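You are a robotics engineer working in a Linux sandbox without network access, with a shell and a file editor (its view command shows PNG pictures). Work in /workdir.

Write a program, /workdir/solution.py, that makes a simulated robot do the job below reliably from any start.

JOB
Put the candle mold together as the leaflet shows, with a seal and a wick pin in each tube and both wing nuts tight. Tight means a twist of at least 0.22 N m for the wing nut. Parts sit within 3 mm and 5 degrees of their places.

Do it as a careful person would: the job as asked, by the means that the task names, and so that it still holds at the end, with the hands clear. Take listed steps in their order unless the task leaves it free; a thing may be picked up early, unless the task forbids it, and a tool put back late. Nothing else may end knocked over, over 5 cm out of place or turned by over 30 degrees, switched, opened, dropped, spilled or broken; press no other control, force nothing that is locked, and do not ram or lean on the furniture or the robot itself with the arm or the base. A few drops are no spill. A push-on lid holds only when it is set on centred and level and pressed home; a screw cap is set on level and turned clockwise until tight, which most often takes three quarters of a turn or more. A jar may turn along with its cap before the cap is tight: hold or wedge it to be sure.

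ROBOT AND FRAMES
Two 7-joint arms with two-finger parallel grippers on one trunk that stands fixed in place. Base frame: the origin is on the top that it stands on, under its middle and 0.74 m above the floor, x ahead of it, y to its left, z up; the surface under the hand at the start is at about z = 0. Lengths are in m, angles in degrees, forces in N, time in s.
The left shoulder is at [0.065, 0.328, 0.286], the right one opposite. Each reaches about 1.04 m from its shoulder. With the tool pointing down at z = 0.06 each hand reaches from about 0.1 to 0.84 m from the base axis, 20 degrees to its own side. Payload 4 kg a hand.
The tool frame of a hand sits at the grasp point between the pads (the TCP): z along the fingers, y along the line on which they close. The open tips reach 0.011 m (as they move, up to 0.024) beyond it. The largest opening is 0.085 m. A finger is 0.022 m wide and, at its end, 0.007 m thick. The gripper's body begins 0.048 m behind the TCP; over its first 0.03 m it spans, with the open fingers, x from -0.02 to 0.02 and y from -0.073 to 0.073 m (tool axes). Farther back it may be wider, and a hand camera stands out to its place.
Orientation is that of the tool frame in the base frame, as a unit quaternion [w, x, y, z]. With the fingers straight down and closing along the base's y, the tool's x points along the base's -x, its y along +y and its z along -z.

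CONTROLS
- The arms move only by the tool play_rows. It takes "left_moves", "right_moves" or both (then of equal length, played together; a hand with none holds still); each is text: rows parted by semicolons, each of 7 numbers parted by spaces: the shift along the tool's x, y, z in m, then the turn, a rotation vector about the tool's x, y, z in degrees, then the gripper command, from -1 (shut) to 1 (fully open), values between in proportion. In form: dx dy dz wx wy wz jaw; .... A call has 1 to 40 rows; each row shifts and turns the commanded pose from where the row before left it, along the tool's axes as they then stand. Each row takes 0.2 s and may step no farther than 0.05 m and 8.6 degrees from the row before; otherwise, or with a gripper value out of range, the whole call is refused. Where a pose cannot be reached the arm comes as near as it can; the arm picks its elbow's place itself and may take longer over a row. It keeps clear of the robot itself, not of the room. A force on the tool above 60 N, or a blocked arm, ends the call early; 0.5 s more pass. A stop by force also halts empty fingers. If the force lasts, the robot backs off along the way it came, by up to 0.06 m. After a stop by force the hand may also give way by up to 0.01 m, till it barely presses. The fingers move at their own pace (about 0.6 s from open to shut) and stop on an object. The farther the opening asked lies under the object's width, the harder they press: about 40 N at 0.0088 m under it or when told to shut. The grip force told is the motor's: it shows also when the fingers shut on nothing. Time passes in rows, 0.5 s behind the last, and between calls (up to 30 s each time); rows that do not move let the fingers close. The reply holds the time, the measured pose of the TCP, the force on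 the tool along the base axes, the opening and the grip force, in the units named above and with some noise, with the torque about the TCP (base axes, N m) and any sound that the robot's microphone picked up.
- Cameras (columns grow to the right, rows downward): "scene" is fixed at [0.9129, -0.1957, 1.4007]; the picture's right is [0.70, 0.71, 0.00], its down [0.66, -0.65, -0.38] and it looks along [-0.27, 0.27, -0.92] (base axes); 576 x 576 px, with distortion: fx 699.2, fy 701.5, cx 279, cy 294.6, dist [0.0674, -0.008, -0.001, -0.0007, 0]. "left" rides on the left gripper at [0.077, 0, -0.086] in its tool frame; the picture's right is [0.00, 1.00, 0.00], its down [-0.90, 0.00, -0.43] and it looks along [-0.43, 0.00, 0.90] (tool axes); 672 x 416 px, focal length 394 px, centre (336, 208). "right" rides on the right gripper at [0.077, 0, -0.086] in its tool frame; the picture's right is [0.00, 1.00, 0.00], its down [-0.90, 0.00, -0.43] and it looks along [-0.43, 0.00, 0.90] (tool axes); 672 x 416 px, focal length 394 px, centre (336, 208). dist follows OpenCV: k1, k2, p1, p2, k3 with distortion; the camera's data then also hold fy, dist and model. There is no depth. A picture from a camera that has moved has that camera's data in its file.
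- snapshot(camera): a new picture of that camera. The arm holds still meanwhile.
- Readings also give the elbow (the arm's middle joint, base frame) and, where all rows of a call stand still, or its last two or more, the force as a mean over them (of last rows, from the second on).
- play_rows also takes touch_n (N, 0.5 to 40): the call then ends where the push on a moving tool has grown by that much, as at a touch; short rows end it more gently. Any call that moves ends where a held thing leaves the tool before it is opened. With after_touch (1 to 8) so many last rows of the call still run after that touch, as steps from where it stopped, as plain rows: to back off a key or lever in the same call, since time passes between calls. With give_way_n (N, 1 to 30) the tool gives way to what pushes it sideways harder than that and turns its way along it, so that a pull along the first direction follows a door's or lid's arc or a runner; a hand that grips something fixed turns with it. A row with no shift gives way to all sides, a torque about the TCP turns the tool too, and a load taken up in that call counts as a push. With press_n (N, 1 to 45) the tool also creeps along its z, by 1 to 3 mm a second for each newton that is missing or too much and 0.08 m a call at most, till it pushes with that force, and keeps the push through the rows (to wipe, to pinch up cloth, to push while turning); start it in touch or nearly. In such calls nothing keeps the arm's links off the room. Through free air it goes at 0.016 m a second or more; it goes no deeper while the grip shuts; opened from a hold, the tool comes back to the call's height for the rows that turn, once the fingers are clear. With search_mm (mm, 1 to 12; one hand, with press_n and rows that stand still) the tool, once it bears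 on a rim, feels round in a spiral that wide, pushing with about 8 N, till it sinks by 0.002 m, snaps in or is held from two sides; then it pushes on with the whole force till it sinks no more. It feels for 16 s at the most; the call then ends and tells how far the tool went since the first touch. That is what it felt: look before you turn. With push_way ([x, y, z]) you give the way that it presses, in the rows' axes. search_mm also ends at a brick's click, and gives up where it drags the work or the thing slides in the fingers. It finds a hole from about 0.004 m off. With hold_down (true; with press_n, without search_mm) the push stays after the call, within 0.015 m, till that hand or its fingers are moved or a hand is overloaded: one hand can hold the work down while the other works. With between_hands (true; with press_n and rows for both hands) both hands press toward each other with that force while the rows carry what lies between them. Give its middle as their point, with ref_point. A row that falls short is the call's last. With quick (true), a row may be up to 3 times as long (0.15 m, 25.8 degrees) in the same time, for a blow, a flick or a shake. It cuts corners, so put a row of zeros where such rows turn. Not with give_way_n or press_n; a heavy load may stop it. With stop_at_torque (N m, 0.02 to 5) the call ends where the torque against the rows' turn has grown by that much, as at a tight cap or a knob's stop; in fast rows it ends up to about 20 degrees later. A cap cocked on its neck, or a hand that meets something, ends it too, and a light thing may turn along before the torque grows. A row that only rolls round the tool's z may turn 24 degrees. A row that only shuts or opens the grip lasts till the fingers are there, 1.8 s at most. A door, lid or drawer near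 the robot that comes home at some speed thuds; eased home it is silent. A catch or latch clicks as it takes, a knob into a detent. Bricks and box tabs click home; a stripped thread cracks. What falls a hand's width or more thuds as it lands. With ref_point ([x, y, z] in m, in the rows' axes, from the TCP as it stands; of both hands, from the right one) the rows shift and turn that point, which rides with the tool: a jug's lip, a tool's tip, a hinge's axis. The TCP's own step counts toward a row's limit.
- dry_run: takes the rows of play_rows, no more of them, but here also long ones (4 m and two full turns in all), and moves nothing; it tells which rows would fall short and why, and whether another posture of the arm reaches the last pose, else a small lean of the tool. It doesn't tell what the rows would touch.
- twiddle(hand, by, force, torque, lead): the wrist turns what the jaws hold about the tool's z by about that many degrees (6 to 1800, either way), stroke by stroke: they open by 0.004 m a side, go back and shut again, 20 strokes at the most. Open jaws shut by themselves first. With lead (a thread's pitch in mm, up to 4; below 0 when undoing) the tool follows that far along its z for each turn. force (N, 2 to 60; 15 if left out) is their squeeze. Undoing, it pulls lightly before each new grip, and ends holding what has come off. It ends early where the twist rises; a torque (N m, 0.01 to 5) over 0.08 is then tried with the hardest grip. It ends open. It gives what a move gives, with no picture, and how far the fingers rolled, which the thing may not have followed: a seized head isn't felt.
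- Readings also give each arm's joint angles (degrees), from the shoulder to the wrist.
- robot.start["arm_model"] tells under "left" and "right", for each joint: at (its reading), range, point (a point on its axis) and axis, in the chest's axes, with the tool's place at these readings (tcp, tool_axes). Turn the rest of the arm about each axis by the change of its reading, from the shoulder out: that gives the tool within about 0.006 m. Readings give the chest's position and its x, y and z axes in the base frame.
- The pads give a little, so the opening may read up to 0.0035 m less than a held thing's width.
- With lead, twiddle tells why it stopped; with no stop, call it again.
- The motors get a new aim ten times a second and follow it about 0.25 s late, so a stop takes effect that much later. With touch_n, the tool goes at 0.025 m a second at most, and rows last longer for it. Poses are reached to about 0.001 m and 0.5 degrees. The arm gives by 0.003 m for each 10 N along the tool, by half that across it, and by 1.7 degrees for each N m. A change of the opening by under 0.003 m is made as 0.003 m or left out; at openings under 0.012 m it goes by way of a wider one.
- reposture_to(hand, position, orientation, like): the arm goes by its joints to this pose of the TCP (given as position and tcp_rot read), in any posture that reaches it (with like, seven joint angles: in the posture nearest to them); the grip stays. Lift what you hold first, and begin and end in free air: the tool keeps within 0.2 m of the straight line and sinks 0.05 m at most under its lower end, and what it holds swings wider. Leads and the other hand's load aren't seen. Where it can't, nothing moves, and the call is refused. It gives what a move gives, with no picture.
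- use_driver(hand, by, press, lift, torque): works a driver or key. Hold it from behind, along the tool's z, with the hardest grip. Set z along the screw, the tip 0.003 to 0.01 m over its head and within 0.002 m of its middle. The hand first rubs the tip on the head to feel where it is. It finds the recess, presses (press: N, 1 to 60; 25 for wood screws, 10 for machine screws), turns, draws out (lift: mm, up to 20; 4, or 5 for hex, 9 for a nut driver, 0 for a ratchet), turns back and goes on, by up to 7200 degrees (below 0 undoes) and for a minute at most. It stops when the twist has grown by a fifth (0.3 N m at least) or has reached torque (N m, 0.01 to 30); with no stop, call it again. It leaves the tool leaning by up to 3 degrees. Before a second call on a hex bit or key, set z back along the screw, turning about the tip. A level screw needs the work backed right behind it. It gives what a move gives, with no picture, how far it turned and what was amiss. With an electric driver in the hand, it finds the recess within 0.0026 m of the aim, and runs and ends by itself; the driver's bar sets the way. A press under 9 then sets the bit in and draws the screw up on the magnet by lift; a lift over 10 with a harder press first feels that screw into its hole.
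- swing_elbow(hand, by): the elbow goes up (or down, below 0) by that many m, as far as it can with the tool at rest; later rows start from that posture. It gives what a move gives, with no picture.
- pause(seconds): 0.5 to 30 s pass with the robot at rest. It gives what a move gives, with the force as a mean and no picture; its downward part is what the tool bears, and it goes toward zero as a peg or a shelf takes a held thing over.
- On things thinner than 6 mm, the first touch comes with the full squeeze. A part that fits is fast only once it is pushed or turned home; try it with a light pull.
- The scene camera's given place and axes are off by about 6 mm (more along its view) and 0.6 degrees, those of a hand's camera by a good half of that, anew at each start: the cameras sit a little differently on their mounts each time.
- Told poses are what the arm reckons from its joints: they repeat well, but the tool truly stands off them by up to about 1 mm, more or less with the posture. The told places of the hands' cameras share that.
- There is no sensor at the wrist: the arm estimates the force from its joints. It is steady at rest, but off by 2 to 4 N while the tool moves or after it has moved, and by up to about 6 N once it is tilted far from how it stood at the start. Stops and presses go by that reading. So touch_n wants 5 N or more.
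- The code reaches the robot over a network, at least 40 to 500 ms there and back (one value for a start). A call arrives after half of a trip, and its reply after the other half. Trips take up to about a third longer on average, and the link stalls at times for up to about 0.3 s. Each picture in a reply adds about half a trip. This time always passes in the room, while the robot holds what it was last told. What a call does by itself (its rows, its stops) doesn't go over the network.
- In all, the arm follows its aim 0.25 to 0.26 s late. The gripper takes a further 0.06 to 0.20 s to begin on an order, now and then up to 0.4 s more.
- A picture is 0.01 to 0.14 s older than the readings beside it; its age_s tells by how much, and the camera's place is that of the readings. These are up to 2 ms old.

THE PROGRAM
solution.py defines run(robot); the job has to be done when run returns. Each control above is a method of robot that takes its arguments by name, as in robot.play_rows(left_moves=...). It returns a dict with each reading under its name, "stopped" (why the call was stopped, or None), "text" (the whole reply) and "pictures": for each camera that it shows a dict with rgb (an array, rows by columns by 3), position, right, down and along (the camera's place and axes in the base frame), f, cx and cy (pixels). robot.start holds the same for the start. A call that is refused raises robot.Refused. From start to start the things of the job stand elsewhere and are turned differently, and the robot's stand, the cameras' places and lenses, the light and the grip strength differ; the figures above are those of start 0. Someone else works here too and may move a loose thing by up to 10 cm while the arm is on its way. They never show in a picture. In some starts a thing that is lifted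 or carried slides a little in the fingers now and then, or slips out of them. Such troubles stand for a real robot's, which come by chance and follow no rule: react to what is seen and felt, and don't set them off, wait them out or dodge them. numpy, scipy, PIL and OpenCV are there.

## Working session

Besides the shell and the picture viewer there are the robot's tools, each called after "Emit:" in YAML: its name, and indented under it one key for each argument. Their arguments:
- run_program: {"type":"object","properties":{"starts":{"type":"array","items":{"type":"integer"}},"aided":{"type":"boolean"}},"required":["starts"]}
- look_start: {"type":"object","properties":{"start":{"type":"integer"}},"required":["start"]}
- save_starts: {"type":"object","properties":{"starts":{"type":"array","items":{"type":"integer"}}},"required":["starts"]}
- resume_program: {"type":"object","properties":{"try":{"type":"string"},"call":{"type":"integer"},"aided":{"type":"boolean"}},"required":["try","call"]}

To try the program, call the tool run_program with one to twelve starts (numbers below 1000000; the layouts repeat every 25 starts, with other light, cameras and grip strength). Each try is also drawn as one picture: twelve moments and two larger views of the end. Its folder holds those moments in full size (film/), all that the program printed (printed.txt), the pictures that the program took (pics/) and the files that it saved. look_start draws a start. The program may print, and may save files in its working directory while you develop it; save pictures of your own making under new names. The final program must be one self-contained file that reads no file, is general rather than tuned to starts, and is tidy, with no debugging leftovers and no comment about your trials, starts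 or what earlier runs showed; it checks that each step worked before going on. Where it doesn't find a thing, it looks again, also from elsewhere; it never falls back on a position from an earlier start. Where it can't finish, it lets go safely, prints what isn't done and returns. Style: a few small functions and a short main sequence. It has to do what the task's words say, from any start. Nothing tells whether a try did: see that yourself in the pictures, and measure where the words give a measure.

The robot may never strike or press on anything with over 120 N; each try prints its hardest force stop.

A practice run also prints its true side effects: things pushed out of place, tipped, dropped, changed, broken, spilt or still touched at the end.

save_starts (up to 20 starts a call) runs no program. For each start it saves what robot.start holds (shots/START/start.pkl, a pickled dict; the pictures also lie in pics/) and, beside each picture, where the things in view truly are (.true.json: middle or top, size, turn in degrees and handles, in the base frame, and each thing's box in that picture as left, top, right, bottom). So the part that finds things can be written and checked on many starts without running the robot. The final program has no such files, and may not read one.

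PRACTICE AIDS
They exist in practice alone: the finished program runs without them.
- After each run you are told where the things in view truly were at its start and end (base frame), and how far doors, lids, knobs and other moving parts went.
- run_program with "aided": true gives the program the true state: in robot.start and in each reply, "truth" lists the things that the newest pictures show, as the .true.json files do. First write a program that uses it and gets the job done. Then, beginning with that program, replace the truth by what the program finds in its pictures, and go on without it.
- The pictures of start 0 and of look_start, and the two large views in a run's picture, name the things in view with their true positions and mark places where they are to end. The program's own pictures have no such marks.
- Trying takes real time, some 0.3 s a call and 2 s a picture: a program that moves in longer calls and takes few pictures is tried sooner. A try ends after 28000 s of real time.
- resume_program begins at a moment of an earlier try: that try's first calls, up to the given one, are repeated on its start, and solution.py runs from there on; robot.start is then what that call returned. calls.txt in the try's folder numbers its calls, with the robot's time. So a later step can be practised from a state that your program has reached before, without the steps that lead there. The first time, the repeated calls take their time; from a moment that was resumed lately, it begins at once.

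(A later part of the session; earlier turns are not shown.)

```bash
cd /workdir && cat src/e_arm.py src/f_bench.py
```

```text
# ---------------------------------------------------------------- room to move

CELL = 2 * MM
MARGINS = (2 * MM, 4 * MM, 8 * MM, 14 * MM, 24 * MM)
CEILING = 0.16
HEADROOM = 0.02


class Ground:
    """The heights of all things as seen from above, widened by each of MARGINS."""

    def __init__(self, solids):
        heights = np.zeros((850, 1000), np.float32)
        for solid in sorted(solids, key=lambda solid: solid[:, 2].max()):
            cv2.fillConvexPoly(heights, cv2.convexHull(self.cells(solid)[:, ::-1].copy()), float(solid[:, 2].max()))
        self.maps = []
        for more in np.diff(MARGINS, prepend=0):
            heights = cv2.dilate(heights, cv2.getStructuringElement(cv2.MORPH_ELLIPSE, (2 * round(more / CELL) + 1,) * 2))
            self.maps.append(heights)

    @staticmethod
    def cells(points):
        return np.clip((points[..., :2] + (0.4, 1.0)) / CELL + 0.5, 0, (849, 999)).astype(np.int32)

    def heights(self, points, level):
        cells = self.cells(points)
        return self.maps[level][cells[..., 0], cells[..., 1]]

    def clearance(self, points):
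        """The widest margin with which the points can come straight down to where they are; else 0."""
        free = 0.0
        for level, margin in enumerate(MARGINS):
            points = points[points[:, 2] < self.heights(points, -1)]
            if np.any(points[:, 2] < self.heights(points, level)):
                break
            free = margin
        return free

    def rise(self, points):
        """How far the points have to go up to travel safely."""
        return np.max(np.maximum(self.heights(points, -1), CEILING) + HEADROOM - points[:, 2])


# ---------------------------------------------------------------- an arm

OPEN = 0.085
STILL = np.zeros(6)


def balls(start, end, radius, count):
    """A row of balls (x, y, z, radius)."""
    return np.linspace([*start, radius], [*end, radius], count)


class Arm:
    """One arm with its gripper and camera."""

    def __init__(self, robot, side):
        self.robot, self.side = robot, side
        model = robot.start["arm_model"][side]
        joints = np.array([*model["point"], model["tcp"]]) + robot.start["chest position"]
        self.shoulder = np.append(joints[0, :2], joints[1, 2])
        self.upper, self.fore, self.hand = np.linalg.norm(np.diff(joints[1::2], axis=0), axis=1)
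        self.read(robot.start)
        picture = robot.start["pictures"][side]
        self.mount = inverse(self.pose) @ camera_frame(picture)
        self.tint = white_balance(picture)
        self.correction = np.eye(4)
        self.gap = OPEN
        self.load = self.grip = self.plan = None
        self.obstacles = balls(*MAST, 0.03, 30)
        self.mishaps = []

    def read(self, reply):
        axes = Rotation.from_quat(np.roll(reply[self.side + "_tcp_rot"], -1)).as_matrix()
        self.pose = pose(reply[self.side + "_position"], axes)
        self.opening = reply[self.side + "_gripper_width"]
        self.force = np.array(reply[self.side + "_wrist_force"])
        self.elbow = np.array(reply[self.side + "_elbow"])
        self.angles = reply[self.side + "_joint angles"]
        self.stopped = reply["stopped"]

    def text(self, rows):
        jaw = 2 * self.gap / OPEN - 1
        return {self.side + "_moves": ";".join(" ".join(f"{value:.6f}" for value in (*row, jaw)) for row in rows)}

    def play(self, rows, **options):
        """Plays the rows; without options, being stopped is trouble."""
        for first in range(0, len(rows), 40):
            self.read(self.robot.play_rows(**self.text(rows[first:first + 40]), **options))
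            if self.stopped and not options:
                raise Trouble(f"the {self.side} arm was stopped: {self.stopped}")
            if self.stopped:
                break

    def rows(self, goals, pace=0.045, swing=8.4):
        rows, here = [], self.pose
        for goal in goals:
            shift, roll = goal[:3, 3] - here[:3, 3], rotation_between(here, goal)
            count = int(max(np.linalg.norm(shift) / pace, np.linalg.norm(roll) / swing)) + 1
            for k in range(count):
                axes = here[:3, :3] @ Rotation.from_rotvec(roll * k / count, degrees=True).as_matrix()
                rows.append(np.append(shift @ axes, roll) / count)
            here = goal
        return rows

    def move(self, *goals, pace=0.045, **options):
        """Goes straight from pose to pose and comes to rest."""
        self.play(self.rows(goals, pace) + [STILL], **options)

    def is_at(self, goal, distance, degrees):
        return np.linalg.norm((self.pose - goal)[:3, 3]) < distance and twist(self.pose, goal) < degrees

    def settle(self, goal):
        """Goes to a pose in free air, as exactly as it can."""
        for _ in range(3):
            self.move(goal, pace=0.01)
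            if self.is_at(goal, 0.5 * MM, 0.3):
                break

    def feel(self, goal, force=8, pace=0.02):
        """Goes toward a pose until something is in the way; returns how far above it the tool stays."""
        self.move(goal, pace=pace, touch_n=force)
        return self.pose[2, 3] - goal[2, 3]

    def lower(self, goal):
        """Goes over a pose and gently down to it; nothing should be in the way."""
        over = shifted(goal, Z * max(self.pose[2, 3] - goal[2, 3], 0))
        if not self.is_at(over, 1.5 * MM, 1):
            self.move(over, pace=0.02)
        for _ in range(2 * self.is_at(over, 6 * MM, 3)):
            if self.feel(goal) < 2 * MM and self.is_at(goal, 5 * MM, 3):
                return
        self.mishaps.append(goal)
        raise Trouble(f"something is in the {self.side} hand's way")

    def lift(self, by):
        self.move(shifted(self.pose, Z * by), pace=0.015)

    def jaws(self, gap):
        self.gap = gap
        self.play([STILL])

    def look(self):
        picture = self.robot.snapshot(camera=self.side)["pictures"][self.side]
        view = View(picture, self.tint, self.correction)
        self.pose = view.told @ inverse(self.mount)
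        view.hide(finger_solids(self.opening), self.pose)
        return view

    def polar(self, frame):
        """A pose as radius, bearing and height about the shoulder, and the tool's two leans and its roll."""
        offset = frame[:3, 3] - self.shoulder
        local = turn(Z, -heading(offset)) @ pose(axes=frame[:3, :3])
        swing = aligning(-Z, local[:3, 2])
        return np.array([np.hypot(*offset[:2]), heading(offset), frame[2, 3],
                         *rotation_between(np.eye(4), swing)[:2], heading((inverse(swing) @ local)[:3, 0])])

    def from_polar(self, radius, bearing, height, sideways, inward, roll):
        swing = nudge([radius, 0, height, *np.radians([sideways, inward, 0])])
        return pose([*self.shoulder[:2], 0]) @ turn(Z, bearing) @ swing @ tool_pose((0, 0, 0), roll)

    def joints(self, frame):
        """The wrist, and the elbow at its highest, for this pose of the tool."""
        wrist = frame[:3, 3] - self.hand * frame[:3, 2]
        span, way = np.linalg.norm(wrist - self.shoulder), unit(wrist - self.shoulder)
        along = min((self.upper ** 2 - self.fore ** 2 + span ** 2) / (2 * span), self.upper)
        return wrist, self.shoulder + along * way + np.sqrt(self.upper ** 2 - along ** 2) * unit(Z - way * way[2])

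    def reaches(self, frame):
        wrist, elbow = self.joints(frame)
        across = unit(np.cross(wrist - self.shoulder, Z))
        elbow_ahead = (elbow - self.shoulder) @ np.cross(Z, across)
        if elbow_ahead < 0.03 or not 0.27 < np.linalg.norm(wrist - self.shoulder) < self.upper + self.fore - 0.012:
            return False
        hinge = np.cross(frame[:3, 2], unit(wrist - elbow))
        return (hinge @ across > 0.25 and angle_between(wrist - elbow, frame[:3, 2]) < 108
                and angle_between(hinge, frame[:3, 1]) < 155 and abs(self.polar(frame)[5]) < 150 and self.is_clear(frame))

    def body(self, frame):
        """Balls that cover the arm and the hand for this pose of the tool."""
        wrist, elbow = self.joints(frame)
        return np.vstack([balls(self.shoulder * (1, 1, 0), self.shoulder, 0.05, 8),
                          balls(self.shoulder, 0.75 * self.shoulder + 0.25 * elbow, 0.08, 3),
                          balls(self.shoulder, elbow, 0.06, 10), balls(elbow, wrist, 0.06, 8),
                          np.c_[carry(frame, HAND_BALLS[:, :3]), HAND_BALLS[:, 3]]])

    def is_clear(self, frame):
        body = self.body(frame)
        return np.all(cdist(body[:, :3], self.obstacles[:, :3]) > body[:, 3:] + self.obstacles[:, 3])

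    def dislike(self, frame):
        """How awkward a pose is; one that has led to trouble is worse."""
        troubles = sum(apart(frame[:3, 3], bad[:3, 3]) < 0.025 and twist(frame, bad) < 25 for bad in self.mishaps)
        return angle_between(frame[:3, 2], -Z) / 60 + abs(self.polar(frame)[5]) / 200 + 2 * troubles

    def links(self, frame):
        """Points along the underside of the upper arm and the forearm."""
        wrist, elbow = self.joints(frame)
        spine = np.vstack([np.linspace(self.shoulder, elbow, 15)[5:], np.linspace(elbow, wrist, 12)])
        across = 0.04 * unit(np.cross(wrist - self.shoulder, Z))
        return np.vstack([spine - 0.06 * Z, spine - 0.05 * Z + across, spine - 0.05 * Z - across])

    def cloud(self):
        """Points all over the hand and what it holds, in the tool frame."""
        if self.load is None:
            return hand_cloud(0.0, OPEN)
        return np.vstack([hand_cloud(0.0, OPEN), carry(self.grip, part_cloud(self.load.shape))])

    def arc(self, a, b):
        """Poses a row apart between two polar poses, without the first."""
        length = np.linalg.norm([a[0] - b[0], np.radians(a[1] - b[1]) * max(a[0], b[0]), a[2] - b[2]])
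        turning = np.linalg.norm([*(a - b)[3:5], a[1] + a[5] - b[1] - b[5]])
        return [self.from_polar(*c) for c in np.linspace(a, b, int(max(length / 0.042, turning / 7.8)) + 2)[1:]]

    def route(self, start, goal, ground, cloud):
        """Poses that lead up from the start, round the shoulder above all things, and to the goal or above it."""
        a, b = (self.polar(shifted(end, Z * max(ground.rise(carry(end, cloud)), 0))) for end in (start, goal))
        poses = self.arc(a, b)
        if not all(map(self.is_clear, poses)):
            c, d = (np.array([min(end[0], 0.52), np.clip(end[1], -65, 65), *end[2:]]) for end in (a, b))
            poses = self.arc(a, c) + self.arc(c, d) + self.arc(d, b)
        poses.insert(0, self.from_polar(*a))
        rises = np.pad([ground.rise(carry(frame, cloud)) for frame in poses], 1)
        return [shifted(frame, Z * max(*rises[k:k + 3], 0)) for k, frame in enumerate(poses)]

    def travel(self, goal, ground):
        """Goes to the goal or, where that lies low, to a safe height above it."""
        if abs(self.angles[2]) > 75 and self.load is None:
            self.unwind()
        poses = self.route(self.pose, goal, ground, self.cloud())
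        climb = [poses[0]] * 2 if poses[0][2, 3] > self.pose[2, 3] + 0.02 else []
        self.glide(climb + poses[1:])

    def glide(self, poses):
        """Goes through poses that lie close together; turning the tool lowers the elbow, so it stops to raise that."""
        while poses:
            sway = [abs(self.polar(frame) - self.polar(self.pose)) @ (0, 0, 0, 1 / 15, 0, 1 / 130) for frame in poses]
            count = next((k + 1 for k in range(len(poses)) if sway[k] > 1), len(poses))
            self.move(*poses[:count])
            self.raise_elbow()
            poses = poses[count:]

    def raise_elbow(self):
        if self.joints(self.pose)[1][2] - self.elbow[2] > 0.025:
            self.read(self.robot.swing_elbow(hand=self.side, by=0.3))

    def home(self):
        return self.from_polar(0.45, np.copysign(85, self.shoulder[1]), 0.42, 0, 0, 0)

    def unwind(self):
        """Goes up and home in the plain posture, with the elbow high."""
        self.move(shifted(self.pose, Z * max(0.4 - self.pose[2, 3], 0)))
        bearing = -abs(self.polar(self.home())[1])
        self.read(self.robot.reposture_to(hand=self.side, position=self.home()[:3, 3].tolist(),
                                          orientation=quaternion(self.home()), like=[bearing, 20, 0, 80, 0, 80, 0]))

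    def viewpoints(self, target, distance, ground, sideways=(0,)):
        """The safe poses from which the camera sees the target from this far, or a little farther."""
        found = []
        for leans in product(sideways, (20, 0, -20, -40), range(-120, 121, 30)):
            axes = self.from_polar(0, heading(target - self.shoulder), 0, *leans)
            camera = axes @ self.mount
            frame = shifted(axes, target - carry(camera, distance * Z))
            more = max(ground.rise(carry(frame, self.cloud())), 0) / max(-camera[2, 2], 0.1)
            frame = shifted(frame, -more * camera[:3, 2])
            sight = np.linspace(target, carry(frame, self.mount[:3, 3]), 12)[7:]
            if (camera[2, 2] < -0.72 and more < 0.13 and self.reaches(frame)
                    and ground.rise(carry(frame, self.cloud())) < MM
                    and ground.clearance(np.vstack([self.links(frame), sight])) == MARGINS[-1]):
                found.append(frame)
        return found if len(found) > 1 or len(sideways) > 1 else self.viewpoints(target, distance, ground, (0, -22, 22))

    def tour(self, targets, count, distance, ground):
        """Takes pictures that show the targets, and the room just above them, from as many sides as can be."""
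        aims = 0.8 * targets + 0.2 * targets.mean(axis=0)
        stops = [frame for aim in aims for frame in self.viewpoints(aim, distance, ground)]
        if not stops:
            return []
        cameras = np.array(stops) @ self.mount
        rays = np.vstack([targets, targets + 0.1 * Z]) - cameras[:, None, :3, 3]
        right, down, depth = np.moveaxis(rays @ cameras[:, :3, :3], -1, 0)
        rays /= np.linalg.norm(rays, axis=2, keepdims=True)
        worth = (abs(right) < 0.72 * depth) & (abs(down + 0.1 * depth) < 0.34 * depth)
        worth = worth * distance / np.maximum(depth, distance) * np.clip(-rays[..., 2] - 0.5, 0, 0.35)
        rolls, roll = np.array([self.polar(frame)[5] for frame in stops]), self.polar(self.pose)[5]
        chosen = []
        for _ in range(count):
            best = np.argmax(worth.sum(axis=1) / (1 + abs(rolls - roll) / 1000))
            chosen.append(best)
            novelty = 0.6 * np.minimum(np.linalg.norm(rays - rays[best], axis=2) / 0.7, 1) + 0.01
            worth = worth * np.where(worth[best] > 0, novelty, 1)
        views = []
        while chosen:
            here = self.polar(self.pose)
            nearest = min(chosen, key=lambda k: np.linalg.norm((self.polar(stops[k]) - here) * (200, 2, 0, 1, 1, 1)))
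            chosen.remove(nearest)
            self.travel(stops[nearest], ground)
            views.append(self.look())
        return views


# ---------------------------------------------------------------- what is where

@dataclass(eq=False)
class Part:
    shape: Shape
    frame: np.ndarray
    placed: bool = False

    @property
    def middle(self):
        return carry(self.frame, self.shape.middle)

    @property
    def solids(self):
        return [carry(self.frame, solid) for solid in self.shape.solids + self.shape.trim]


class Bench:
    """The two arms, the mold's base, the leaflet and the parts."""

    def __init__(self, robot):
        self.robot = robot
        self.arms = [Arm(robot, "left"), Arm(robot, "right")]
        for arm, other in (self.arms, self.arms[::-1]):
            arm.obstacles = np.vstack([arm.obstacles, other.body(other.home())])
        self.base = self.leaflet = None
        self.parts = []
        self.in_doubt = False

    def ground(self, without=None):
        solids = [lathe((52, 0), (52, 90), at=foot[:2] / MM) for foot in (MAST[0], *(arm.shoulder for arm in self.arms))]
        solids += [carry(self.base, solid) for solid in (BOARD, STOOLS, *BASE.solids, *FITTINGS)]
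        solids += [carry(self.leaflet, solid) for solid in LEAFLET]
        carried = [without] + [arm.load for arm in self.arms]
        return Ground(solids + [solid for part in self.parts if part not in carried for solid in part.solids])

    def floor(self, shape):
        """The height of what a thing of this shape may lie on, as a function of the place."""
        pans = [part.solids[0] for part in self.parts if part.shape is PAN and part.placed and shape is not PAN]
        return partial(Ground([carry(self.base, solid) for solid in (BOARD, *BASE.solids)] + pans).heights, level=0)

    def sockets(self):
        """Where the foot of a standing pin can be."""
        return [*carry(self.base, HOLDERS), *(part.frame[:3, 3] for part in self.having(SEAL, placed=True))]

    def having(self, shape, placed):
        return [part for part in self.parts if part.shape is shape and part.placed == placed]

    def place_of(self, part):
        """The place in the mold that the part is nearest to."""
        goals = [self.base @ pose(place) for place in PLACES[part.shape]]
        return min(goals, key=lambda goal: apart(goal[:3, 3], part.middle))

    def use(self, arm):
        """Takes the other arm out of this one's way."""
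        for other in self.arms:
            if other is not arm and np.linalg.norm((other.pose - other.home())[:3, 3]) > 0.02:
                other.travel(other.home(), self.ground())

    def tour(self, arm, targets, count, distance):
        self.use(arm)
        views = arm.tour(np.reshape(targets, (-1, 3)), count, distance, self.ground())
        for view in views:
            view.hide(LEAFLET, self.leaflet)
        return views

    def close_views(self, target, first=None):
        """Two pictures of a place from near by, taken by this arm if it can."""
        for arm, distance in product(sorted(self.arms, key=lambda arm: arm is not first), (0.24, 0.32)):
            if arm.viewpoints(target, distance, self.ground()):
                return self.tour(arm, target, 2, distance)
        raise Trouble("no camera gets near enough")

    def find_board(self):
        """Finds the board and the leaflet roughly, with the scene camera."""
        for _ in range(3):
            picture = self.robot.snapshot(camera="scene")["pictures"]["scene"]
            view = View(picture, white_balance(picture))
            boards = sweep([view], BOARD_MARKS, pose([0.5, 0, 0.009]), (0.4, 0.5), 0.008, np.arange(0, 360, 3))
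            if boards and boards[0][0] > 1.5:
                self.base = boards[0][1]
                facing = pose([*self.base[:2, 3], 0]) @ turn(Z, heading(view.eye - self.base[:3, 3]) + 90)
                self.leaflet = sweep([view], LEAFLET_MARKS, facing, (0.45, 0.45), 0.007, np.arange(-110, 111, 3))[0][1]
                self.arms.sort(key=lambda arm: apart(arm.shoulder, self.base[:3, 3]))
                return
        raise Trouble("the board with the mold's base is not to be seen")

    def calibrate(self, arm, views, doubt):
        """Finds how the arm's camera truly sits, and with that the base, whose place is in doubt by so much."""
        def seen_in(view):
            return lambda n: view.frame @ inverse(view.frame @ nudge(n[:6])) @ self.base @ nudge([*n[6:9], 0, 0, n[9]])

        spread = [0.004] * 3 + [0.006] * 3 + [doubt, doubt, 0.05 * doubt, 2 * doubt]
        numbers, share = adjust([(view, BASE, seen_in(view)) for view in views], spread, 12)
        if share < 0.5:
            raise Trouble(f"the {arm.side} camera does not show the mold's base")
        self.move_base(self.base @ nudge([*numbers[6:9], 0, 0, numbers[9]]))
        arm.correction = arm.correction @ nudge(numbers[:6])
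        for view in views:
            view.frame = view.told @ arm.correction

    def move_base(self, base):
        self.base, self.leaflet = base, base @ inverse(self.base) @ self.leaflet

    def get_bearings(self):
        """Finds the base exactly, calibrates both hand cameras on it and finds the parts."""
        self.find_board()
        near, far = self.arms
        far_views, views = (self.tour(arm, carry(self.base, 0.012 * Z), 5, 0.32) for arm in (far, near))
        for _, base in sweep(views, BOARD_MARKS, self.base, (0.05, 0.05), 0.004, np.arange(-6, 7))[:1]:
            self.move_base(base)
        self.calibrate(near, views, 0.01)
        views += self.overview(near, 1.0)
        self.calibrate(near, views, 0.01)
        self.calibrate(far, far_views, 0.0005)
        self.survey(views)

    def overview(self, arm, size):
        return self.tour(arm, carry(self.base, patch((-470, 470), (-250, 160), 10, 9, 4) * size), 14, 0.41 * size)

    def survey(self, views=()):
        """Finds all loose parts anew; while any is missing, it looks from more sides and farther out."""
        views, self.in_doubt = list(views) or self.overview(self.arms[0], 1.0), False
        for arm, size in ((self.arms[1], 1.0), (self.arms[0], 1.3), (self.arms[1], 1.3), (None, 0)):
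            self.recognise(views)
            if len(self.parts) == sum(KIT.values()) or arm is None:
                return
            views += self.overview(arm, size)

    def recognise(self, views):
        self.parts = [part for part in self.parts if part.placed]
        centre = self.base @ pose([0, -0.04, 0])
        for shape, count in KIT.items():
            known = self.having(shape, placed=True)
            if len(known) < count:
                for frame in sightings(views, shape, centre, (0.64, 0.38), self.floor(shape), self.sockets()):
                    part = Part(shape, frame)
                    if len(known) < count and all(np.linalg.norm(part.middle - other.middle) > 0.022 for other in known):
                        known.append(part)
                        self.parts.append(part)

    def inspect(self, part, views, tilt=10):
        """Brings a part's pose up to date."""
        shape, floor, sockets = part.shape, self.floor(part.shape), self.sockets()
        guesses = [part.frame]
        if len(views) > 1:
            guesses += sightings(views, shape, pose([*part.middle[:2], 0]), (0.02, 0.02), floor, sockets)[:1]
        frame, share = first_good([refit(views, shape, guess, floor, sockets, tilt) for guess in guesses])
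        if share < 0.35:
            raise Trouble(f"the {part.shape.name} is not where it was")
        part.frame = frame
```

```bash
cd /workdir && cat src/a_basics.py src/b_shapes.py src/d_find.py
```

```text
"""Puts the candle mold together: seals, wick pins, tubes, pan, washers, wing nuts."""
from contextlib import suppress
from dataclasses import dataclass, field
from functools import lru_cache, partial
from itertools import product

import cv2
import numpy as np
from scipy.spatial import ConvexHull
from scipy.spatial.distance import cdist
from scipy.spatial.transform import Rotation

MM = 0.001
X, Y, Z = np.eye(3)


class Trouble(Exception):
    """A step did not go as it should."""


# ---------------------------------------------------------------- poses (4 x 4, base frame)

def unit(v):
    return v / max(np.linalg.norm(v), 1e-12)


def pose(place=(0, 0, 0), axes=np.eye(3)):
    result = np.eye(4)
    result[:3, :3], result[:3, 3] = axes, place
    return result


def turn(axis, degrees):
    return pose(axes=Rotation.from_rotvec(np.radians(degrees) * unit(axis)).as_matrix())


def nudge(step):
    """The pose given by a shift (m) and a rotation vector (radians)."""
    return pose(step[:3], cv2.Rodrigues(np.asarray(step[3:6], float))[0])


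def inverse(frame):
    return pose(-frame[:3, :3].T @ frame[:3, 3], frame[:3, :3].T)


def carry(frame, points):
    return np.asarray(points) @ frame[:3, :3].T + frame[:3, 3]


def shifted(frame, by):
    return pose(by) @ frame


def turned(frame, axis, degrees, about):
    return pose(about) @ turn(axis, degrees) @ pose(-np.asarray(about)) @ frame


def rotation_between(a, b):
    """The rotation vector (degrees, in a's axes) that takes a's axes to b's."""
    return Rotation.from_matrix(a[:3, :3].T @ b[:3, :3]).as_rotvec(degrees=True)


def twist(a, b):
    return np.linalg.norm(rotation_between(a, b))


def angle_between(a, b):
    return np.degrees(np.arccos(np.clip(unit(a) @ unit(b), -1, 1)))


def aligning(a, b):
    """The shortest rotation that takes direction a to direction b."""
    axis = np.cross(a, b)
    return turn(axis if np.linalg.norm(axis) > 1e-9 else np.cross(a, [0.6, 0.8, 0.1]), angle_between(a, b))


def heading(v):
    return np.degrees(np.arctan2(v[1], v[0]))


def wrapped(degrees):
    return (degrees + 180) % 360 - 180


def apart(a, b):
    """Distance between two places as seen from above."""
    return np.hypot(a[0] - b[0], a[1] - b[1])


def tool_pose(place, camera_side, lean=0.0):
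    """Fingers down, the camera toward the given heading, the fingers leant toward the camera."""
    return pose(place) @ turn(Z, camera_side) @ turn(X, 180) @ turn(Y, lean)


def quaternion(frame):
    return np.roll(Rotation.from_matrix(frame[:3, :3]).as_quat(), 1).tolist()


# ---------------------------------------------------------------- the kit and the gripper (mm)

def lathe(*profile, at=(0, 0), steps=40):
    """A convex round solid from (radius, height) pairs."""
    a = np.linspace(0, 2 * np.pi, steps, endpoint=False)
    return MM * np.vstack([np.c_[at[0] + r * np.cos(a), at[1] + r * np.sin(a), np.full(steps, z)] for r, z in profile])


def block(xs, ys, zs):
    return MM * np.array([(x, y, z) for x in xs for y in ys for z in zs], float)


@dataclass(eq=False)
class Shape:
    """Convex solids and sharp circles (x, y, z, radius, facing, +1 for a hole); z is up when in place."""
    name: str
    colour: str
    solids: list
    circles: list = field(default_factory=list)
    trim: list = field(default_factory=list)

    def __post_init__(self):
        self.corners = np.vstack(self.solids + self.trim)
        self.height = self.corners[:, 2].max()
        self.middle = Z * self.height / 2


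CUPS = (-87, -29, 29, 87)
POSTS = (-138, 138)
WING = ((7.0, 2.6), (11.7, 4.2), (18.0, 12.1), (18.0, 20.8), (12.1, 21.8), (6.5, 11.2))

BASE = Shape("base", "dark", [block((-154.6, 154.6), (-42.3, 42.3), (0.5, 12))],
             [(x, 0, z, r, 1, hole) for x in CUPS for z, r, hole in ((18.7, 24.4, -1), (16.5, 20.8, 1))])
STUD = Shape("stud", "steel", [lathe((3.9, 3), (3.9, 16.5), (3, 17.5))])
SEAL = Shape("seal", "red", [lathe((18.5, 0), (19.8, 1.5), (19.8, 3)), lathe((17.15, 3), (17.15, 14.6), (14.8, 17.5))],
             [(0, 0, 17.5, 4.4, 1, 1)])
PIN = Shape("wick pin", "brass", [lathe((6.2, 121.3), (6.4, 121.6), (6.4, 134.3), (4.8, 136))], trim=[lathe((1, 0), (2, 3), (2, 121.3))])
WHOLE_PIN = Shape("wick pin", "steel", PIN.solids + PIN.trim)
TUBE = Shape("tube", "steel", [lathe((20, 0), (20, 100))],
             [(0, 0, z, r, way, hole) for z, way in ((0, -1), (100, 1)) for r, hole in ((20, -1), (17.8, 1))])
PAN = Shape("pan", "copper", [block((-155, 155), (-27, 27), (0, 3)), block((-116, 116), (-27, 27), (0, 15))],
            [(x, 0, 3, 13.5, 1, 1) for x in CUPS] + [(x, 0, 3, 4.7, 1, 1) for x in POSTS])
WASHER = Shape("washer", "dark", [lathe((11.6, 0), (12, 0.4), (12, 3.1), (11.6, 3.5))], [(0, 0, 3.5, 4.7, 1, 1), (0, 0, 0, 4.7, -1, 1)])
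NUT = Shape("wing nut", "brass", [lathe((8.45, 0), (6.6, 11.1))] +
            [MM * np.array([(side * s, y, z) for s, z in WING for y in (-1.4, 1.4)]) for side in (-1, 1)],
            [(0, 0, 11.1, 6.6, 1, -1), (0, 0, 11.1, 4.2, 1, 1)])

KIT = {SEAL: 4, PIN: 4, TUBE: 4, PAN: 1, WASHER: 2, NUT: 2}
HOLDERS = block((-295, -215, 215, 295), (-55,), (0,))
PLACES = {SEAL: block(CUPS, (0,), (14,)), PIN: block(CUPS, (0,), (14,)), TUBE: block(CUPS, (0,), (17.2,)),
          PAN: block((0,), (0,), (117.4,)), WASHER: block(POSTS, (0,), (121,)), NUT: block(POSTS, (0,), (124.8,))}

BOARD = block((-400, 400), (-170, 110), (-9, 0))
FITTINGS = ([block((-112, 112), (-25, 25), (12, 19))] +
            [lathe((8.5, 12), (8.5, 116), at=(x, 0)) for x in POSTS] +
            [lathe((4, 116), (4, 134), at=(x, 0)) for x in POSTS] +
            [lathe((10.5, 0), (10.5, 30), at=foot[:2] / MM) for foot in HOLDERS] +
            [block((x - 4, x + 4), (-150, -80), (0, 9)) for x in (-115, 115)] +
            [lathe((4, 0), (4, 22), at=(x, -90)) for x in (-360, 360)])
STOOLS = block((-900, 900), (290, 700), (-9, 190))
LEAFLET = [block((-218, 218), (-103 + 17 * k, 50), (0, 34 + 34 * k)) for k in range(8)]
MAST = np.array([(-0.005, -0.005, 0), (-0.28, -0.02, 1)])

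HAND = [block((-20, 20), (-40, 40), (-100, -47)),
        block((-58, -35), (-18, 18), (-120, -81)),
        block((35, 98), (-14, 14), (-118, -82)),
        block((30, 72), (-46, 46), (-170, -138)),
        lathe((39, -100), (47, -130), (47, -250), steps=12),
        lathe((72, -255), (72, -360), steps=12)]
HAND_BALLS = MM * np.array([(0, -45, -65, 32), (0, 45, -65, 32), (72, 0, -100, 30), (0, 0, -120, 50),
                            (40, 0, -155, 55), (0, 0, -220, 55), (0, 0, -300, 75)])


def tip_reach(opening):
    """How far the finger tips stand beyond the TCP at this opening."""
    return np.sqrt(0.05715 ** 2 - (opening / 2 - 0.005) ** 2) - 0.0325


def finger_solids(opening):
    """The fingers and their links in the tool frame."""
    g, tip = opening / 2 / MM, tip_reach(opening) / MM
    elbow_y, elbow_z = 61 + 0.22 * g, -62 - 0.6 * g
    solids = []
    for s in (-1, 1):
        solids += [block((-11, 11), (s * g, s * (g + 7.5)), (tip - 38, tip)),
                   block((-11, 11), (s * (g + 7), s * (g + 14)), (tip - 45, tip - 6)),
                   np.vstack([block((-14, 14), (s * (g + 2), s * (g + 16)), (tip - 38,)),
                              block((-14, 14), (s * (g + 2), s * (g + 32)), (tip - 44, tip - 52))]),
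                   np.vstack([block((-14, 14), (s * (g + 20), s * (g + 32)), (tip - 46,)),
                              block((-14, 14), (s * (elbow_y - 14), s * elbow_y), (elbow_z,))]),
                   np.vstack([block((-19, 19), (s * (g + 2), s * (g + 14)), (tip - 42,)),
                              block((-19, 19), (s * 7, s * 19), (-73,))])]
    return solids


def skin(solid, spacing):
    """Points all over a convex solid."""
    points = [solid]
    for a, b, c in solid[ConvexHull(solid).simplices]:
        count = int(max(map(np.linalg.norm, (a - b, b - c, c - a))) / spacing * 1.5) + 1
        i, j = np.tril_indices(count + 1)
        points.append(a + np.outer(i - j, b - a) / count + np.outer(j, c - a) / count)
    points = np.vstack(points)
    return np.vstack([solid, points[np.unique(np.round(points / spacing), axis=0, return_index=True)[1]]])


@lru_cache
def hand_cloud(*openings):
    """Points all over the hand at these openings, in the tool frame."""
    return np.vstack([skin(solid, 5 * MM) for opening in openings for solid in finger_solids(opening)] +
                     [skin(solid, 10 * MM) for solid in HAND[:3]] + [skin(solid, 20 * MM) for solid in HAND[3:]])


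@lru_cache
def part_cloud(shape):
    return np.vstack([skin(solid, 8 * MM) for solid in shape.solids + shape.trim])


# ---------------------------------------------------------------- finding things

def patch(xs, ys, z, columns, rows):
    """A level grid of points; the bounds are in mm."""
    return block(np.linspace(*xs, columns), np.linspace(*ys, rows), (z,))


def evidence(views, colour, points):
    """For each point, the share of the pictures showing it in which it has this colour."""
    votes, counts = np.zeros((2, *points.shape[:-1]), np.float32)
    for view in views:
        columns, rows, shown = view.cells(view.pixels(points))
        votes += view.masks[colour][rows, columns] & shown
        counts += shown
    return votes / (counts + 0.1 * min(len(views), 6))


def sweep(views, marks, centre, spans, cell, headings, floor=None):
    """Slides and turns a pattern of (colour, weight, points) about a centre; lists its best scores and poses."""
    pad = int(max(np.linalg.norm(points[:, :2], axis=1).max() for _, _, points in marks) / cell) + 1
    xs, ys = (cell * np.arange(-int(span / cell) - pad, int(span / cell) + pad + 1) for span in spans)
    grid = carry(centre, np.stack(np.broadcast_arrays(xs[:, None], ys, 0.0), axis=-1))
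    if floor:
        grid[..., 2] = floor(grid)
    layer = lru_cache(lambda colour, z: evidence(views, colour, grid + z * Z))
    scores = np.zeros((len(headings), len(xs) - 2 * pad, len(ys) - 2 * pad), np.float32)
    for score, degrees in zip(scores, headings):
        for colour, weight, points in marks:
            for x, y, z in carry(turn(Z, degrees), points):
                i, j = pad + round(x / cell), pad + round(y / cell)
                score += weight / len(points) * layer(colour, round(z, 3))[i:i + len(score), j:j + score.shape[1]]
    best = cv2.GaussianBlur(scores.max(axis=0), (0, 0), 0.8)
    peaks = np.argwhere((best == cv2.dilate(best, np.ones((11, 11)))) & (best > 0))
    return [(best[i, j], pose(grid[i + pad, j + pad], (centre @ turn(Z, headings[scores[:, i, j].argmax()]))[:3, :3]))
            for i, j in sorted(peaks, key=lambda peak: -best[tuple(peak)])[:12]]


def leaflet_face(xs, ups, columns, rows):
    return carry(pose([0, -0.0965, 0]) @ turn(X, 63), patch(xs, ups, 0, columns, rows))


def leaflet_rim(outside):
    xs = (-210 - outside, 210 + outside)
    return np.vstack([leaflet_face(xs, (-outside, 297 + outside), 9, 2), leaflet_face(xs, (25, 275), 2, 6)])


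BOARD_MARKS = [("wood", 1, patch((-392, 392), (-162, 102), 0, 8, 4)),
               ("green", 1, np.vstack([patch((-390, 390), (-182, 122), -9, 8, 2), patch((-412, 412), (-150, 90), -9, 2, 4)])),
               ("grey", 1, patch((-149, 149), (-37, 37), 12, 7, 2)),
               ("wood", 0.5, np.vstack([patch((-145, 145), (-52, 52), 0, 5, 2), patch((-164, 164), (-30, 30), 0, 2, 2)]))]
LEAFLET_MARKS = [("print", 2, leaflet_face((-180, 180), (25, 275), 8, 6)), ("print", -1, leaflet_rim(35)),
                 ("white", 1, leaflet_rim(-6)), ("white", -1, leaflet_rim(8))]


def resting(shape, tilt, lift=0.0):
    """The pose of a shape that rests, so tilted, with its middle over the origin."""
    frame = turn(X, tilt) @ pose(-shape.middle)
    return shifted(frame, Z * (lift * MM - carry(frame, shape.corners)[:, 2].min()))


def marks_of(shape, rest):
    """How a resting shape looks from above: its colour within its outline and not around it."""
    if shape is TUBE and rest[2, 2] > 0.9:
        return [("ridge", 1, lathe((19, 100), steps=24)), ("ridge", -0.5, lathe((13, 100), (25, 100), steps=12)),
                ("dark", 0.3, lathe((12, 100), steps=8)), ("dark", -0.3, lathe((25, 100), steps=12))]
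    corners = carry(rest, shape.corners) / MM
    hulls = [cv2.convexHull(np.float32(carry(rest, solid)[:, :2] / MM)) for solid in shape.solids]
    grid = block(*[np.arange(corners[:, k].min() - 7, corners[:, k].max() + 7, 2) for k in (0, 1)],
                 (carry(rest, shape.solids[0])[:, 2].mean() / MM,))
    depth = np.array([max(cv2.pointPolygonTest(hull, point[:2] / MM, True) for hull in hulls) for point in grid])
    colour = "grey" if shape is TUBE else shape.colour
    marks = [(colour, weight, np.random.default_rng(0).permutation(grid[where])[:80])
             for weight, where in ((1, depth > 1), (-1, (depth < -3) & (depth > -6.5)))]
    if shape is PIN and is_lying(rest):
        marks += [("grey", weight, carry(rest, block(xs, (0,), range(10, 116, 7)))) for weight, xs in ((1, (0,)), (-1, (-7, 7)))]
    return marks


RESTS = {SEAL: ((0, 0), (180, 0), (100, 0)), PIN: ((0, 0), (88, 0)), TUBE: ((0, 0), (90, 0)),
         PAN: ((0, 8.5),), WASHER: ((0, 10.5), (0, 0)), NUT: ((98, 0), (114, 0), (0, 0))}


def lowest(shape, frame):
    return carry(frame, shape.corners)[:, 2].min()


def is_lying(frame):
    return abs(frame[2, 2]) < 0.7


def at_rest(shape, frame, floor):
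    """The nearest pose in which the shape would rest on level ground."""
    middle, axis = carry(frame, shape.middle), frame[:3, 2]
    level = floor(middle)
    tilt, lift = min(RESTS[shape], key=lambda rest: abs(rest[0] - angle_between(axis, Z)) +
                     abs(rest[1] - (lowest(shape, frame) - level) / MM))
    upright = (turn(Z, heading(axis)) @ turn(Y, tilt))[:3, 2]
    frame = pose(middle) @ aligning(axis, upright) @ pose(-middle) @ frame
    return shifted(frame, Z * (level + lift * MM - lowest(shape, frame)))


def first_good(fits):
    """Of (pose, share) pairs the first, unless a later one fits clearly better."""
    return max(enumerate(fits), key=lambda item: item[1][1] - 0.07 * min(item[0], 1) - 0.03 * min(item[0], 2))[1]


def best_fit(fits):
    return max(fits, key=lambda fit: fit[1])


def best_views(views, point, count):
    showing = [view for view in views if view.shows(view.pixels(point))]
    return sorted(showing, key=lambda view: -view.scale(point))[:count]


def standing_pin(views, guess, sockets):
    """The pose of a pin that leans in one of the sockets, from where its head is."""
    head = carry(guess, PIN.solids[0].mean(axis=0))
    foot = min(sockets, key=lambda socket: apart(socket, head))
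    starts = [[*head[:2], foot[2]], *(foot + lathe((6, 0), steps=6))]
    frame, share = best_fit(locate(views, PIN, pose(start), (4, 4, 0), 0, 12) for start in starts)
    frame = pose(foot) @ aligning(Z, frame[:3, 3] - foot + Z * PIN.solids[0][:, 2].mean())
    spin = turn(Z, heading((inverse(frame) @ guess)[:3, 0]))
    return frame @ spin, share * (angle_between(frame[:3, 2], Z) < 8)


def standing_nut(views, guess, shift):
    return best_fit(locate(views, NUT, guess @ turn(Z, spin), shift, (0, 0, 15), 8) for spin in range(0, 180, 30))


def refit(views, shape, guess, floor, sockets, tilt=10):
    """Refines the pose of a thing that lies about; tilt bounds how far it may be from the guess."""
    if shape is PIN and guess[2, 2] > 0.9:
        return standing_pin(views, guess, sockets)
    if shape is NUT and guess[2, 2] > 0.9:
        return standing_nut(views, at_rest(NUT, guess, floor), (4, 4, 0))
    fit = partial(locate, views, WHOLE_PIN if shape is PIN else shape)
    fits = [fit(at_rest(shape, guess, floor), (4, 4, 0), (10 * is_lying(guess), 0, 8), 8, turn(Z, heading(guess[:3, 2]))),
            fit(guess, (4, 4, 0.3 * tilt), (tilt, tilt, 8), 8, np.eye(4))]
    if max(share for _, share in fits) < 0.75 and len(views) > 1:
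        middle = carry(guess, shape.middle) + 4 * MM * Z
        fits += [fit(turned(guess, axis, degrees, middle), 4, tilt, 8)
                 for axis in (guess[:3, 0], np.cross(guess[:3, 0], Z)) for degrees in (-16, 16)]
    return first_good(fits)


def fit_in_place(views, shape, goal):
    """The pose of a part that should be in this place of the mold, and how well the pictures bear that out."""
    if shape is PIN:
        return standing_pin(views, goal, [goal[:3, 3]])
    if shape is NUT:
        return best_fit(standing_nut(views, shifted(goal, Z * up * MM), (0.7, 0.7, 3)) for up in (0, 6))
    return locate(views, shape, goal, (2, 2, 1), 0.5, 6)


def sightings(views, shape, centre, spans, floor, sockets):
    """The poses of all that looks like this shape around a centre, the likeliest first."""
    found = []
    for tilt, lift in RESTS[shape]:
        rest = resting(shape, tilt, lift)
        round_one = tilt in (0, 180) and shape not in (PAN, NUT)
        headings = [0] if round_one else np.arange(0, 360, 3 if shape in (PAN, PIN) else 12)
        for score, place in sweep(views, marks_of(shape, rest), centre, spans, 2.5 * MM, headings, floor):
            near = best_views(views, carry(place @ rest, shape.solids[0].mean(axis=0)), 5)
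            if score > (0.12 if shape is TUBE and round_one else 0.3) and len(near) >= (1 if shape is PIN and round_one else 2):
                frame, share = refit(near, shape, place @ rest, floor, sockets)
                found.append((share + min(score, 0.5), frame))
    return [frame for merit, frame in sorted(found, key=lambda item: -item[0]) if merit > 0.9]
```

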